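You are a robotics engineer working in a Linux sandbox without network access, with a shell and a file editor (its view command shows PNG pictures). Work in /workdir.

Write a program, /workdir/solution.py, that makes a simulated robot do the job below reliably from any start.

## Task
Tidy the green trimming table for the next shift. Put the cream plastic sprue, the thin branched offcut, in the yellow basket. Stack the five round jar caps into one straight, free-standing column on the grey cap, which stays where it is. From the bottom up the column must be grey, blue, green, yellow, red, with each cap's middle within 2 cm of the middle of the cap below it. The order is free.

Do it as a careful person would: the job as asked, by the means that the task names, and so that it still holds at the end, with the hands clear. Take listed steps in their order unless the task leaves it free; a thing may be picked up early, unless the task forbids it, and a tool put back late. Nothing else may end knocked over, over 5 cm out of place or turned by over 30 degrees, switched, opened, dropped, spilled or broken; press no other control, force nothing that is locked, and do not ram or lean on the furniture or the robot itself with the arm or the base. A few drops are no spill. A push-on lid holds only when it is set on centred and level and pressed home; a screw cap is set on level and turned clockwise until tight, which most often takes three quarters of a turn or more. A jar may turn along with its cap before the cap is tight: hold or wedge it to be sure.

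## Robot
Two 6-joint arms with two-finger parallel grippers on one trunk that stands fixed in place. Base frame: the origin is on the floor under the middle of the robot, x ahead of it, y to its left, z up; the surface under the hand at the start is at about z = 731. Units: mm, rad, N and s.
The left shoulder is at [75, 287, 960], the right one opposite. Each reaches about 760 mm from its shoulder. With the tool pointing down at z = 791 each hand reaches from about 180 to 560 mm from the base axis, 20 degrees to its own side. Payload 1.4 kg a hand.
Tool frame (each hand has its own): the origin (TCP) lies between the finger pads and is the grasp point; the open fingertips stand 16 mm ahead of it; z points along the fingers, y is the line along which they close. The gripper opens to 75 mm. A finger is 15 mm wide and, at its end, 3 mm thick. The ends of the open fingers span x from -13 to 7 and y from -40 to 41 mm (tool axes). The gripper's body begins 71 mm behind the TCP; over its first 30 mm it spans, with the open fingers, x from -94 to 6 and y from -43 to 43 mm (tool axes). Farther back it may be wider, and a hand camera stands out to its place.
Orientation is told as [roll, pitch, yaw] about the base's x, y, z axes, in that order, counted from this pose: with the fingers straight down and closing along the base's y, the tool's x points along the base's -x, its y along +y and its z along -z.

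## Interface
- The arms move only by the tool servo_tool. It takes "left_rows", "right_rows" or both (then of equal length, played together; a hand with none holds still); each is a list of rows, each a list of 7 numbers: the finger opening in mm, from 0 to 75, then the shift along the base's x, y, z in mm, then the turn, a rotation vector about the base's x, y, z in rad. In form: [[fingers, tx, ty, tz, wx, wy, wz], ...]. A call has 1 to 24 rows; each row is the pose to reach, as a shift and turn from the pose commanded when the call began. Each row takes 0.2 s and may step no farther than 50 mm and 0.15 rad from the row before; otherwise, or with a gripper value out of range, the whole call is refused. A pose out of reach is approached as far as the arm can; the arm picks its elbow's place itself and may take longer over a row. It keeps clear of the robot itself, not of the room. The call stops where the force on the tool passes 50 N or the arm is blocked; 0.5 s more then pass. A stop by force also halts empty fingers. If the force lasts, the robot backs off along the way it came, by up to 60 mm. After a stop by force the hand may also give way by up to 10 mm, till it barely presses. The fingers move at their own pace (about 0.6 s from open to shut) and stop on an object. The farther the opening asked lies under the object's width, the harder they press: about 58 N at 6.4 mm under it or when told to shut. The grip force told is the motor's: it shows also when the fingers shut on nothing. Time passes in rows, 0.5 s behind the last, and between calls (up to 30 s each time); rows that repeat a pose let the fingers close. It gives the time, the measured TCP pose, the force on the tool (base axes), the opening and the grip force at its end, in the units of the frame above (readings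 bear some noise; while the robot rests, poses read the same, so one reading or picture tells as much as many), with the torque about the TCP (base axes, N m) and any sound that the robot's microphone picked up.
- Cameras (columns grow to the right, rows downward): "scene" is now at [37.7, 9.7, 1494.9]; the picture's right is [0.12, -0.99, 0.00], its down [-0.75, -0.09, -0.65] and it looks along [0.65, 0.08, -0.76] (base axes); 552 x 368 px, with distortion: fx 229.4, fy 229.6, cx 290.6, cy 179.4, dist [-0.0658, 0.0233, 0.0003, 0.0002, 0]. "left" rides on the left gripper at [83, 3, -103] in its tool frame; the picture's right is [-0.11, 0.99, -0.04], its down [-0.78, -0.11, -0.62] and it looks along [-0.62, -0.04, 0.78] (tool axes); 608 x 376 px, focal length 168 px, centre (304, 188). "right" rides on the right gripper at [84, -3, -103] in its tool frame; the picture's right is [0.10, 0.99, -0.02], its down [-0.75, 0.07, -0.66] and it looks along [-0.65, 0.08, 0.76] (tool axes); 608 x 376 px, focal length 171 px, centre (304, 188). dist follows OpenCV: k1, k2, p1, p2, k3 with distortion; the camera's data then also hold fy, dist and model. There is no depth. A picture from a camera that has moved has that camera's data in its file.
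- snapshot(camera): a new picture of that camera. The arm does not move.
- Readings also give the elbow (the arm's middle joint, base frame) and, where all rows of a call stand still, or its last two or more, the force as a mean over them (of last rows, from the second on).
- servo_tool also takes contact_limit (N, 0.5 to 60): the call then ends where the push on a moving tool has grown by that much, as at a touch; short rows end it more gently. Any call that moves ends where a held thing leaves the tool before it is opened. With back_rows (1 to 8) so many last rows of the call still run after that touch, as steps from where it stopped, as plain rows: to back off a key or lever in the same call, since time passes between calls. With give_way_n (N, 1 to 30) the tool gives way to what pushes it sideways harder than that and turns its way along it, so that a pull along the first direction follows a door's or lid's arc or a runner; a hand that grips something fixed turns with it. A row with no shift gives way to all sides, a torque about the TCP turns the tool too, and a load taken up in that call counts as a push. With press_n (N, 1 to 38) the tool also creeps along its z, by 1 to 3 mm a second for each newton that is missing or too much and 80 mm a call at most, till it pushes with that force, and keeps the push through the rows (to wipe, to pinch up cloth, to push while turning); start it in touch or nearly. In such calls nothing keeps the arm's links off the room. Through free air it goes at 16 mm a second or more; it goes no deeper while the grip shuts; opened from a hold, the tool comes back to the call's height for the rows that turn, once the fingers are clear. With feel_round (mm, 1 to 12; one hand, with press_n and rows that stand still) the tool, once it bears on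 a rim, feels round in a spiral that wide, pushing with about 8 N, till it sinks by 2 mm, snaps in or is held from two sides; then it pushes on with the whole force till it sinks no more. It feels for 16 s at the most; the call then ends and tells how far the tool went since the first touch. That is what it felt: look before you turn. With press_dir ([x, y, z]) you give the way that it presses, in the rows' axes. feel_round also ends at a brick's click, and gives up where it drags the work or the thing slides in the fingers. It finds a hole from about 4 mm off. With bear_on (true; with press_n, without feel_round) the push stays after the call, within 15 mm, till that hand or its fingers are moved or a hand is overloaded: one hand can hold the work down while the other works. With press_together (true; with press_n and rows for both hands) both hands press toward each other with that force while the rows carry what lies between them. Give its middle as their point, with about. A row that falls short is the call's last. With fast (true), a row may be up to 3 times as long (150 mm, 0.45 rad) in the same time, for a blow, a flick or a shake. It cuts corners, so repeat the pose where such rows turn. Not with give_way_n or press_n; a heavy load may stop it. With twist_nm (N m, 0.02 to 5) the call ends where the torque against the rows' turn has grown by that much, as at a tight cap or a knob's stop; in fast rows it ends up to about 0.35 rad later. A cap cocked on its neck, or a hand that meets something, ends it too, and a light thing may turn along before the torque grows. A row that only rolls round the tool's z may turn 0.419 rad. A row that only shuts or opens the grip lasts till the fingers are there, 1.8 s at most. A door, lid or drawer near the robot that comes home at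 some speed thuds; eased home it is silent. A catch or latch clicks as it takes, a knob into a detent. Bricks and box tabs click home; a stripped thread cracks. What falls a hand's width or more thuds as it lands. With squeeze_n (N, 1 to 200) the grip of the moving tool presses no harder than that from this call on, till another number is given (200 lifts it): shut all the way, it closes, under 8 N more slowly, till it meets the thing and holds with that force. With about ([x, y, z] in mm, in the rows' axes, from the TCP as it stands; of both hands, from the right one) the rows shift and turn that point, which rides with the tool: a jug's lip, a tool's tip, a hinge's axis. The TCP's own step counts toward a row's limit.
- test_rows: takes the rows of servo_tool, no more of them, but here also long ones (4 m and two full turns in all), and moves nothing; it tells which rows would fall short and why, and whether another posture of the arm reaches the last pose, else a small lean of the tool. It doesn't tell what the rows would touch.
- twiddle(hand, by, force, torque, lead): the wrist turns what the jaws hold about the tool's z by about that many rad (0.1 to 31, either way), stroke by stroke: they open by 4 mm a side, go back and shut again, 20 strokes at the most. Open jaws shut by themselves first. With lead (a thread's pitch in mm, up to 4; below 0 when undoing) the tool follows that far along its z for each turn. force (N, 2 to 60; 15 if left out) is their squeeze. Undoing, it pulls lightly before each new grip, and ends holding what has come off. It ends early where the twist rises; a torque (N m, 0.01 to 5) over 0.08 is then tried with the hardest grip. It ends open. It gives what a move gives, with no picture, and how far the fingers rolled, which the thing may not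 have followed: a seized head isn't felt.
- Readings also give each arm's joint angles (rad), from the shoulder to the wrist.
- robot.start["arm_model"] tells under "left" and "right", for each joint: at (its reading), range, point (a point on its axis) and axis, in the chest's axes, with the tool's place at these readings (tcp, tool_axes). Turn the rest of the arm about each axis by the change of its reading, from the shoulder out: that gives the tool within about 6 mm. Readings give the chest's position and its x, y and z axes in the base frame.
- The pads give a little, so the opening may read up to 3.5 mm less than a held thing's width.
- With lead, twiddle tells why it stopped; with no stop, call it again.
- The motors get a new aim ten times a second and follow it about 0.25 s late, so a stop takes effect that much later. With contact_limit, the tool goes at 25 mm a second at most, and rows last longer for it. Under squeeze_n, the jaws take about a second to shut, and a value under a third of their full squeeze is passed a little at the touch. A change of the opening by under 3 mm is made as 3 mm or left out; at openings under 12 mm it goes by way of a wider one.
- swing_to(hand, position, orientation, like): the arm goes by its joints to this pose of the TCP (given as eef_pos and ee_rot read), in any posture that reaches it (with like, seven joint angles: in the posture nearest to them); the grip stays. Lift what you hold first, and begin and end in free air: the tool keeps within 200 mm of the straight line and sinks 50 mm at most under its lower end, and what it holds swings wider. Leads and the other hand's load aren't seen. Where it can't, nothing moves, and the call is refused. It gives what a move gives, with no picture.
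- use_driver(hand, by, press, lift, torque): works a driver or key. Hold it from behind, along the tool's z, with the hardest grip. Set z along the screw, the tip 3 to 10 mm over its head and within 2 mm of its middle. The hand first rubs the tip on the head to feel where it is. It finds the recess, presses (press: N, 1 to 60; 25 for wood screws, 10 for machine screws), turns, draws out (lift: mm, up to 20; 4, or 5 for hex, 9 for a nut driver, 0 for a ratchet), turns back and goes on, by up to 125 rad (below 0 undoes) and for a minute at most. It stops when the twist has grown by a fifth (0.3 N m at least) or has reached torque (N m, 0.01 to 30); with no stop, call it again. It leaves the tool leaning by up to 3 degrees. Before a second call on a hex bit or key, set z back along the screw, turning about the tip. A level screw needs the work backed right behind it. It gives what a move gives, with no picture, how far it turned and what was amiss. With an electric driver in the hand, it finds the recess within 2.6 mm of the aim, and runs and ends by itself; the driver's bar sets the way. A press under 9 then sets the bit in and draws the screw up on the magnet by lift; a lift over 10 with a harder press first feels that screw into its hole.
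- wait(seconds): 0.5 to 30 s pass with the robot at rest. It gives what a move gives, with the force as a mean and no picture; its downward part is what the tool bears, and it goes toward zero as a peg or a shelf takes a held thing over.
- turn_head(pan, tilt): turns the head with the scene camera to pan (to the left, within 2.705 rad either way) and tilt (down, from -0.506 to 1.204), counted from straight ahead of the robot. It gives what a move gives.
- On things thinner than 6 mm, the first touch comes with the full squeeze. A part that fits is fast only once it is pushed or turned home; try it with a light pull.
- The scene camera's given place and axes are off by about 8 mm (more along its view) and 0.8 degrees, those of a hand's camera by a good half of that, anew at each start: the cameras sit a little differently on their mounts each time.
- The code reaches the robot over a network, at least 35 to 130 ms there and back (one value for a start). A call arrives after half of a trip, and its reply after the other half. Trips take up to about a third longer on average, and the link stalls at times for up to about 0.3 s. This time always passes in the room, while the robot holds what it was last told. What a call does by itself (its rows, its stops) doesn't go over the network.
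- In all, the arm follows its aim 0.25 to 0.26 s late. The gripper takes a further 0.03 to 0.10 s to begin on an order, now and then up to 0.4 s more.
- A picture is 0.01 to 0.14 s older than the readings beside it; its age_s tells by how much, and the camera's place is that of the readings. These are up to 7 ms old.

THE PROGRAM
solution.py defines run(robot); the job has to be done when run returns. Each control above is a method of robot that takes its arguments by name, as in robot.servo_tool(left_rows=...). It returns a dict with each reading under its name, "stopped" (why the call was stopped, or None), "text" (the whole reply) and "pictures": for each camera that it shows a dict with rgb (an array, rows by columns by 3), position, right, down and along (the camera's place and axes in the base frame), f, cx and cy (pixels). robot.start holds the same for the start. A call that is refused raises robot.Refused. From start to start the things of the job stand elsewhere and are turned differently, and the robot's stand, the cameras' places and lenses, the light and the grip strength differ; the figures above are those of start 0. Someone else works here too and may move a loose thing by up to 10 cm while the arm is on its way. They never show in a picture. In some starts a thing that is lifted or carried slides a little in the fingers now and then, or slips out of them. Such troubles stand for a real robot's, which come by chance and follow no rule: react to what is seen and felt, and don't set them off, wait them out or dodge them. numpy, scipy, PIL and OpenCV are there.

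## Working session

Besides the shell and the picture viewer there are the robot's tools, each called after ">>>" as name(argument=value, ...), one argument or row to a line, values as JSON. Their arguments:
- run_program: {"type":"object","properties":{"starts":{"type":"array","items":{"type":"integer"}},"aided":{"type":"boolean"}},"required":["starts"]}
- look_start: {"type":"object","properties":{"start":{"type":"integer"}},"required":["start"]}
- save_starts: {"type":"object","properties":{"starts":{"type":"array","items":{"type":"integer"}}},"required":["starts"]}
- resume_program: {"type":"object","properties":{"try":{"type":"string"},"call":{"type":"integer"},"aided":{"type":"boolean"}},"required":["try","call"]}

Start 0 reads:
time: 0.0
left_eef_pos: [257.7, 87.7, 1024.2]
left_ee_rot: [0.009, 0.005, -0.004]
left_ft_force: [0.1, 0.8, -0.5]
left_moment: [0.0, 0.03, -0.02]
left_opening: 74.9
left_finger_force: 0.0
left_joint angles: [0.723, 0.213, 0.0, 1.414, 1.525, 1.574, 0.719]
left_elbow: [116.9, 249.9, 1217.9]
right_eef_pos: [297.1, -150.4, 980.6]
right_ee_rot: [0.007, -0.001, 0.003]
right_ft_force: [-0.7, -0.7, 0.0]
right_moment: [0.02, 0.02, 0.0]
right_opening: 74.9
right_finger_force: 0.0
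right_joint angles: [0.485, 0.173, 0.0, 1.635, 1.33, 1.564, 0.483]
right_elbow: [118.0, -270.0, 1219.9]
chest position: [-0.0, -0.0, 960.1]
chest axes: [[1.0, 0.0002, 0.0], [-0.0002, 1.0, 0.0], [0.0, 0.0, 1.0]]
head pan, tilt: [0.115, 0.864]
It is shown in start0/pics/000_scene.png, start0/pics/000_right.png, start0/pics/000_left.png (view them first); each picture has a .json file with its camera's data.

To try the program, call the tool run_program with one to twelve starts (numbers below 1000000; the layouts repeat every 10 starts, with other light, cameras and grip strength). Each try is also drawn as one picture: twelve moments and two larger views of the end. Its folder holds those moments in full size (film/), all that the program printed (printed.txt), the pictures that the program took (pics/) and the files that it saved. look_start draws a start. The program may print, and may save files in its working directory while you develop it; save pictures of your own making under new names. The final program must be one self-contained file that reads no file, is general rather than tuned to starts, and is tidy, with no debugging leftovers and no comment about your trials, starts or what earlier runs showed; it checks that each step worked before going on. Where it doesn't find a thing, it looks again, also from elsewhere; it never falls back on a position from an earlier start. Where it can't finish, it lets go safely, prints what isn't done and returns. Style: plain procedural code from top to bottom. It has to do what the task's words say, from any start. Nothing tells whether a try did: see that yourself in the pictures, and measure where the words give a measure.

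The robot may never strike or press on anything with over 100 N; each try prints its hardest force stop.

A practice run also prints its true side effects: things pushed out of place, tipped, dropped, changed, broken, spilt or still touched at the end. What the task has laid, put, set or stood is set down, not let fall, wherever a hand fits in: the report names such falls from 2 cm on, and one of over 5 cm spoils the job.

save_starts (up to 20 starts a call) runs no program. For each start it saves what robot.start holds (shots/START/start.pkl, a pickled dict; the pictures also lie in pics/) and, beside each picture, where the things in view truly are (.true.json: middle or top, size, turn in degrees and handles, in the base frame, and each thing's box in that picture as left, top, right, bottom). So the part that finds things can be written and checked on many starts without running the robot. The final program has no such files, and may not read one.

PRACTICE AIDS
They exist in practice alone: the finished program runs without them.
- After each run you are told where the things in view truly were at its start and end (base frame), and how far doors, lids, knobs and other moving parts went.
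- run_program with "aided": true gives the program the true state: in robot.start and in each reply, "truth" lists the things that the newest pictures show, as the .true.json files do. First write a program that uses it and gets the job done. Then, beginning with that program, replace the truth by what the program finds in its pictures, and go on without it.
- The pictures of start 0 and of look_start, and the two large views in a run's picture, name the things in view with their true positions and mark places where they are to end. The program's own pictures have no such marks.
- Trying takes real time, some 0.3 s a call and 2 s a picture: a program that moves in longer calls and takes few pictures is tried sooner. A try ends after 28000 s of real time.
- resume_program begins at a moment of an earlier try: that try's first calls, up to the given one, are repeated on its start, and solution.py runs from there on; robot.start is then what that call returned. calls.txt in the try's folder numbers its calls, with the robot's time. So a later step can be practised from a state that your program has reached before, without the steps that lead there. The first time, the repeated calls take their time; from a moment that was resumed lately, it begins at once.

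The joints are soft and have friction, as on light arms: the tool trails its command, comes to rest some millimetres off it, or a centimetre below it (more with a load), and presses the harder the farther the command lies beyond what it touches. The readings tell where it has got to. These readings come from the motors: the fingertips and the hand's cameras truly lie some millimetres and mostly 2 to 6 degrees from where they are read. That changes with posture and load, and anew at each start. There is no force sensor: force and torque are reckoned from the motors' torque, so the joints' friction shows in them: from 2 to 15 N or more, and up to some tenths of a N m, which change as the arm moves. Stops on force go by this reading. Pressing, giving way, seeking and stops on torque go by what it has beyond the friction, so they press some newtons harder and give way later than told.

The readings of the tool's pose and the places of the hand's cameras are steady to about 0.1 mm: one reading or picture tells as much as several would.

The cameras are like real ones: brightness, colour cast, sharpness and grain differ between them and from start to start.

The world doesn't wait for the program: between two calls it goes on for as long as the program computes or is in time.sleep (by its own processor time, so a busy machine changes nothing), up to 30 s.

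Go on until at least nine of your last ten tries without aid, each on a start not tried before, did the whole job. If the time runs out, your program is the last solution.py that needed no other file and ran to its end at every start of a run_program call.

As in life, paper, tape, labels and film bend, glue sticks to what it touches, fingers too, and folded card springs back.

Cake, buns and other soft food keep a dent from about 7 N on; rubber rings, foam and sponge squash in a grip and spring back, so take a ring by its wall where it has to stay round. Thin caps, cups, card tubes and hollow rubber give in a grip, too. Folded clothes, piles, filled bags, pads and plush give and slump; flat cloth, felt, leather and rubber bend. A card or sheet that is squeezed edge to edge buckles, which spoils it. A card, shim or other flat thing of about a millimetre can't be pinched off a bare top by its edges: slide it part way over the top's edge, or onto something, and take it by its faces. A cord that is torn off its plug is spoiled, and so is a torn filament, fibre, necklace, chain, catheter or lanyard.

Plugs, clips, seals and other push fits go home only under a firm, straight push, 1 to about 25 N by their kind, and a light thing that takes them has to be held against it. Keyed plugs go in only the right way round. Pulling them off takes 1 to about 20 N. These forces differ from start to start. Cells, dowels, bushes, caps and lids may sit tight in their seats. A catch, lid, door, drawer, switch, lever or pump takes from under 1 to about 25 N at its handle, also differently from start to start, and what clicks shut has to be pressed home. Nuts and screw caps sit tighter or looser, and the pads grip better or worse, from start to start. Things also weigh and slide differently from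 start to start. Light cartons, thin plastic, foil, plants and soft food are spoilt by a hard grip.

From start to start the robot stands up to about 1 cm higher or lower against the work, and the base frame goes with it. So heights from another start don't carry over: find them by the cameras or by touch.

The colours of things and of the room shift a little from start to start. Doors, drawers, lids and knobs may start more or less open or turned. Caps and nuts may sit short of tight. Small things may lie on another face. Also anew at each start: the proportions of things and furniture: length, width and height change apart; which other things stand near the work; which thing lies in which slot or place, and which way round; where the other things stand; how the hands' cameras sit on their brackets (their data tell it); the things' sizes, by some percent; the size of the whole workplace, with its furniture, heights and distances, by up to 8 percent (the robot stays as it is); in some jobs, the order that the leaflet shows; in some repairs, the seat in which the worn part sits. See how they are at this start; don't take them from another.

```bash
cd /workdir; ls -laR . | head -50; cat start0/pics/*.json; nproc; free -g; python3 -c "import cv2, scipy, numpy; print(cv2.__version__, scipy.__version__, numpy.__version__)"; pip list 2>/dev/null
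```

```text
.:
total 16
drwxr-xr-x  4 agent agent 4096 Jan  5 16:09 .
drwxr-xr-x 22 root  root  4096 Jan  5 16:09 ..
drwxr-xr-x  2 agent agent 4096 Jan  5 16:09 pics
drwxr-xr-x  3 agent agent 4096 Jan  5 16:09 start0

./pics:
total 8
drwxr-xr-x 2 agent agent 4096 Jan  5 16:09 .
drwxr-xr-x 4 agent agent 4096 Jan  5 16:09 ..

./start0:
total 12
drwxr-xr-x 3 agent agent 4096 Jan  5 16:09 .
drwxr-xr-x 4 agent agent 4096 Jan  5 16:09 ..
drwxr-xr-x 2 agent agent 4096 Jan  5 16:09 pics

./start0/pics:
total 872
drwxr-xr-x 2 agent agent   4096 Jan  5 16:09 .
drwxr-xr-x 3 agent agent   4096 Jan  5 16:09 ..
-rw-r--r-- 1 agent agent    196 Jan  1  1970 000_left.json
-rw-r--r-- 1 agent agent 310222 Jan  1  1970 000_left.png
-rw-r--r-- 1 agent agent    197 Jan  1  1970 000_right.json
-rw-r--r-- 1 agent agent 281012 Jan  1  1970 000_right.png
-rw-r--r-- 1 agent agent    269 Jan  1  1970 000_scene.json
-rw-r--r-- 1 agent agent 275591 Jan  1  1970 000_scene.png
{"position": [174.1, 89.4, 1127.6], "right": [0.1188, 0.9917, 0.0485], "down": [0.7789, -0.1233, 0.6149], "along": [0.6158, -0.0352, -0.7871], "f": 168.1, "cx": 304.0, "cy": 188.0, "age_s": 0.042}{"position": [213.1, -153.6, 1083.4], "right": [-0.1067, 0.9941, 0.0225], "down": [0.7518, 0.0658, 0.6562], "along": [0.6507, 0.0869, -0.7544], "f": 171.3, "cx": 304.0, "cy": 188.0, "age_s": 0.051}{"position": [37.7, 9.7, 1494.9], "right": [0.1159, -0.9933, 0.0], "down": [-0.7549, -0.0881, -0.6499], "along": [0.6455, 0.0754, -0.76], "f": 229.4, "cx": 290.6, "cy": 179.4, "fy": 229.6, "dist": [-0.0658, 0.0233, 0.0003, 0.0002, 0], "model": "radial", "age_s": 0.048}2
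               total        used        free      shared  buff/cache   available
Mem:               3           0           3           0           0           3
Swap:              0           0           0
4.12.0 1.16.1 2.3.5
```

View /workdir/start0/pics/000_scene.png

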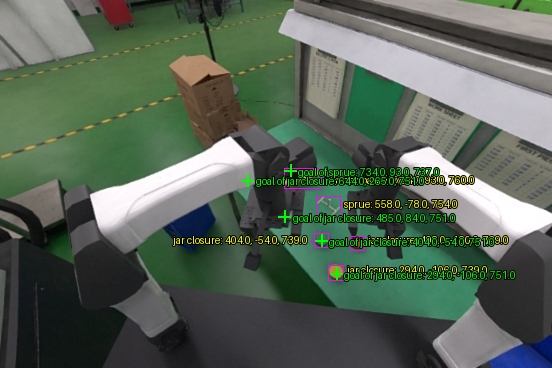

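View /workdir/start0/pics/000_right.png

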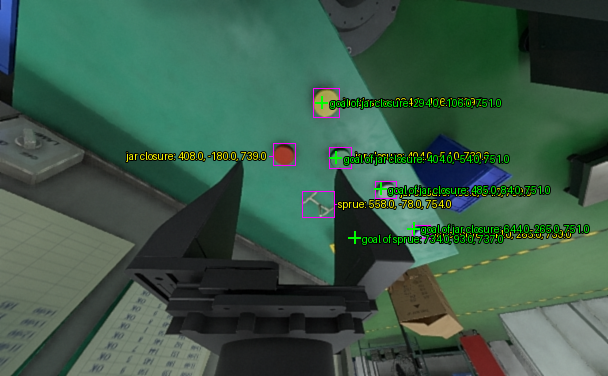

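View /workdir/start0/pics/000_left.png

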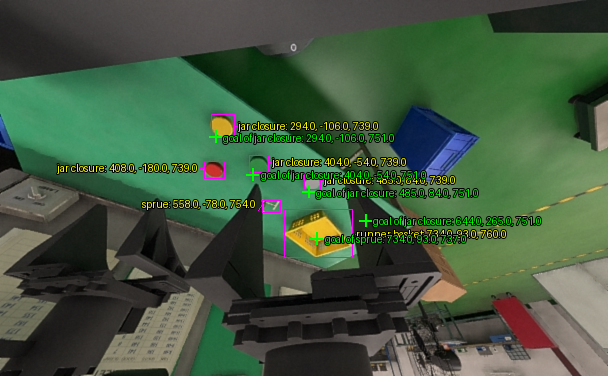

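>>> save_starts(
  starts=[0,1,2,3,4,5,6,7,8,9,10,11,12,13,14,15,16,17,18,19],
)

```text
shots/0: start.pkl, pics/000_scene.true.json, pics/000_right.true.json, pics/000_left.true.json
shots/1: start.pkl, pics/000_scene.true.json, pics/000_right.true.json, pics/000_left.true.json
shots/2: start.pkl, pics/000_scene.true.json, pics/000_right.true.json, pics/000_left.true.json
shots/3: start.pkl, pics/000_scene.true.json, pics/000_right.true.json, pics/000_left.true.json
shots/4: start.pkl, pics/000_scene.true.json, pics/000_right.true.json, pics/000_left.true.json
shots/5: start.pkl, pics/000_scene.true.json, pics/000_right.true.json, pics/000_left.true.json
shots/6: start.pkl, pics/000_scene.true.json, pics/000_right.true.json, pics/000_left.true.json
shots/7: start.pkl, pics/000_scene.true.json, pics/000_right.true.json, pics/000_left.true.json
shots/8: start.pkl, pics/000_scene.true.json, pics/000_right.true.json, pics/000_left.true.json
shots/9: start.pkl, pics/000_scene.true.json, pics/000_right.true.json, pics/000_left.true.json
shots/10: start.pkl, pics/000_scene.true.json, pics/000_right.true.json, pics/000_left.true.json
shots/11: start.pkl, pics/000_scene.true.json, pics/000_right.true.json, pics/000_left.true.json
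shots/12: start.pkl, pics/000_scene.true.json, pics/000_right.true.json, pics/000_left.true.json
shots/13: start.pkl, pics/000_scene.true.json, pics/000_right.true.json, pics/000_left.true.json
shots/14: start.pkl, pics/000_scene.true.json, pics/000_right.true.json, pics/000_left.true.json
shots/15: start.pkl, pics/000_scene.true.json, pics/000_right.true.json, pics/000_left.true.json
shots/16: start.pkl, pics/000_scene.true.json, pics/000_right.true.json, pics/000_left.true.json
shots/17: start.pkl, pics/000_scene.true.json, pics/000_right.true.json, pics/000_left.true.json
shots/18: start.pkl, pics/000_scene.true.json, pics/000_right.true.json, pics/000_left.true.json
shots/19: start.pkl, pics/000_scene.true.json, pics/000_right.true.json, pics/000_left.true.json
```

```bash
cd /workdir; ls shots/0 shots/0/pics; cat shots/0/pics/000_left.true.json; python3 -c "
import pickle
d=pickle.load(open('shots/0/start.pkl','rb'))
for k,v in d.items():
    if k=='pictures':
        for c,p in v.items(): print(c,{a:(b if a!='rgb' else b.shape) for a,b in p.items()})
    else: print(k,repr(v))
"
```

```text
shots/0:
pics
start.pkl

shots/0/pics:
000_left.json
000_left.png
000_left.true.json
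000_right.json
000_right.png
000_right.true.json
000_scene.json
000_scene.png
000_scene.true.json
{"time_s": 0.0, "things": [{"name": "sprue", "centre": [558.0, -78.0, 754.0], "size": [82.0, 48.0, 46.0], "yaw": 54.0, "tilt": 0, "foot_top_z": [731.0, 777.0], "box": [262, 200, 280, 212]}, {"name": "runner basket", "centre": [734.0, 93.0, 760.0], "size": [227.0, 170.0, 59.0], "yaw": -153.0, "tilt": 0, "foot_top_z": [731.0, 789.0], "box": [284, 209, 352, 257]}, {"name": "jar closure", "centre": [644.0, 265.0, 739.0], "size": [46.0, 46.0, 17.0], "yaw": -88.0, "tilt": 0, "foot_top_z": [731.0, 748.0]}, {"name": "jar closure", "centre": [485.0, 84.0, 739.0], "size": [46.0, 46.0, 17.0], "yaw": 20.0, "tilt": 0, "foot_top_z": [731.0, 748.0], "box": [304, 174, 320, 189]}, {"name": "jar closure", "centre": [404.0, -54.0, 739.0], "size": [46.0, 46.0, 17.0], "yaw": 145.0, "tilt": 0, "foot_top_z": [731.0, 748.0], "box": [249, 155, 268, 172]}, {"name": "jar closure", "centre": [294.0, -106.0, 739.0], "size": [46.0, 46.0, 17.0], "yaw": 61.0, "tilt": 0, "foot_top_z": [731.0, 748.0], "box": [211, 114, 234, 137]}, {"name": "jar closure", "centre": [408.0, -180.0, 739.0], "size": [46.0, 46.0, 17.0], "yaw": -119.0, "tilt": 0, "foot_top_z": [731.0, 748.0], "box": [204, 161, 224, 178]}]}stopped None
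text 'time: 0.0\nleft_eef_pos: [257.7, 87.7, 1024.2]\nleft_ee_rot: [0.009, 0.005, -0.004]\nleft_ft_force: [0.1, 0.8, -0.5]\nleft_moment: [0.0, 0.03, -0.02]\nleft_opening: 74.9\nleft_finger_force: 0.0\nleft_joint angles: [0.723, 0.213, 0.0, 1.414, 1.525, 1.574, 0.719]\nleft_elbow: [116.9, 249.9, 1217.9]\nright_eef_pos: [297.1, -150.4, 980.6]\nright_ee_rot: [0.007, -0.001, 0.003]\nright_ft_force: [-0.7, -0.7, 0.0]\nright_moment: [0.02, 0.02, 0.0]\nright_opening: 74.9\nright_finger_force: 0.0\nright_joint angles: [0.485, 0.173, 0.0, 1.635, 1.33, 1.564, 0.483]\nright_elbow: [118.0, -270.0, 1219.9]\nchest position: [-0.0, -0.0, 960.1]\nchest axes: [[1.0, 0.0002, 0.0], [-0.0002, 1.0, 0.0], [0.0, 0.0, 1.0]]\nhead pan, tilt: [0.115, 0.864]'
time 0.0
left_eef_pos [257.7, 87.7, 1024.2]
left_ee_rot [0.009, 0.005, -0.004]
left_ft_force [0.1, 0.8, -0.5]
left_moment [0.0, 0.03, -0.02]
left_opening 74.9
left_finger_force 0.0
left_joint angles [0.723, 0.213, 0.0, 1.414, 1.525, 1.574, 0.719]
left_elbow [116.9, 249.9, 1217.9]
right_eef_pos [297.1, -150.4, 980.6]
right_ee_rot [0.007, -0.001, 0.003]
right_ft_force [-0.7, -0.7, 0.0]
right_moment [0.02, 0.02, 0.0]
right_opening 74.9
right_finger_force 0.0
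right_joint angles [0.485, 0.173, 0.0, 1.635, 1.33, 1.564, 0.483]
right_elbow [118.0, -270.0, 1219.9]
chest position [-0.0, -0.0, 960.1]
chest axes [[1.0, 0.0002, 0.0], [-0.0002, 1.0, 0.0], [0.0, 0.0, 1.0]]
head pan, tilt [0.115, 0.864]
scene {'position': array([  37.7,    9.7, 1494.9]), 'right': array([ 0.1159, -0.9933,  0.    ]), 'down': array([-0.7549, -0.0881, -0.6499]), 'along': array([ 0.6455,  0.0754, -0.76  ]), 'f': 229.4, 'cx': 290.6, 'cy': 179.4, 'fy': 229.6, 'dist': array([-0.0658,  0.0233,  0.0003,  0.0002,  0.    ]), 'model': 'radial', 'age_s': 0.048, 'rgb': (368, 552, 3)}
right {'position': array([ 213.1, -153.6, 1083.4]), 'right': array([-0.1067,  0.9941,  0.0225]), 'down': array([0.7518, 0.0658, 0.6562]), 'along': array([ 0.6507,  0.0869, -0.7544]), 'f': 171.3, 'cx': 304.0, 'cy': 188.0, 'age_s': 0.051, 'rgb': (376, 608, 3)}
left {'position': array([ 174.1,   89.4, 1127.6]), 'right': array([0.1188, 0.9917, 0.0485]), 'down': array([ 0.7789, -0.1233,  0.6149]), 'along': array([ 0.6158, -0.0352, -0.7871]), 'f': 168.1, 'cx': 304.0, 'cy': 188.0, 'age_s': 0.042, 'rgb': (376, 608, 3)}
arm_model {'left': {'at': [0.72326, 0.21363, 0.0, 1.41319, 1.52472, 1.57429, 0.71942], 'range': [[-2.58309, 3.01942], [-1.53589, 2.05949], [0.0, 0.0], [0.03491, 3.05433], [-1.53589, 1.53589], [0.03491, 3.10669], [-2.05949, 2.05949]], 'point': [[60.0, 300.0, -40.9], [75.0, 286.7, 0.0], [75.0, 286.7, 0.0], [116.9, 249.7, 258.0], [302.8, 85.6, 304.2], [331.9, 60.0, 229.8], [302.1, 86.4, 194.9]], 'axis': [[0.0, 0.0, -1.0], [0.6618, 0.7496, 0.0], [0.0, 0.0, 0.0], [0.6618, 0.7496, 0.0], [0.6618, 0.7496, 0.0], [0.7496, -0.6618, -0.0099], [0.0051, -0.0091, 0.9999]], 'slides': [False, False, False, False, False, False, False], 'tcp': [257.4, 87.8, 64.1], 'tool_axes': [[-1.0, 0.0039, 0.0052],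 [0.0039, 1.0, 0.0091], [-0.0051, 0.0091, -0.9999]]}, 'right': {'at': [0.4859, 0.17191, 0.0, 1.63537, 1.32977, 1.56469, 0.48311], 'range': [[-2.58309, 3.01942], [-1.53589, 2.05949], [0.0, 0.0], [0.03491, 3.05433], [-1.53589, 1.53589], [0.03491, 3.10669], [-2.05949, 2.05949]], 'point': [[60.0, -300.0, -40.9], [77.7, -290.6, 0.0], [77.7, -290.6, 0.0], [117.6, -269.5, 260.1], [340.6, -151.7, 261.1], [375.9, -133.1, 187.2], [341.0, -151.3, 151.8]], 'axis': [[0.0, 0.0, 1.0], [-0.4671, 0.8842, 0.0], [0.0, 0.0, 0.0], [-0.4671, 0.8842, 0.0], [-0.4671, 0.8842, 0.0], [-0.8842, -0.4671, -0.0047], [0.0012, 0.0077, -1.0]], 'slides': [False, False, False, False, False, False, False], 'tcp': [297.2, -150.4, 20.7], 'tool_axes': [[-1.0, -0.0029, -0.0013], [-0.0029, 1.0, 0.0077], [0.0012, 0.0077, -1.0]]}}
```

```bash
cd /workdir; mkdir -p dev; cat > dev/mont.py <<'E'
import cv2,numpy as np,sys
def mont(files,out,cols=3,scale=1.0):
    ims=[cv2.imread(f) if isinstance(f,str) else f for f in files]
    h=max(i.shape[0] for i in ims);w=max(i.shape[1] for i in ims)
    rows=(len(ims)+cols-1)//cols
    M=np.zeros((rows*h,cols*w,3),np.uint8)
    for k,i in enumerate(ims):
        M[k//cols*h:k//cols*h+i.shape[0],k%cols*w:k%cols*w+i.shape[1]]=i
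    if scale!=1: M=cv2.resize(M,None,fx=scale,fy=scale,interpolation=cv2.INTER_CUBIC)
    cv2.imwrite(out,M)
if __name__=='__main__':
    mont(sys.argv[3:],sys.argv[1],int(sys.argv[2]))
E
python3 dev/mont.py dev/m1.png 3 $(for i in 0 1 2 3; do echo shots/$i/pics/000_scene.png shots/$i/pics/000_left.png shots/$i/pics/000_right.png; done)
python3 dev/mont.py dev/m2.png 3 $(for i in 4 5 6; do echo shots/$i/pics/000_scene.png shots/$i/pics/000_left.png shots/$i/pics/000_right.png; done)
python3 dev/mont.py dev/m3.png 3 $(for i in 7 8 9; do echo shots/$i/pics/000_scene.png shots/$i/pics/000_left.png shots/$i/pics/000_right.png; done)
```

```text
(no output)
```

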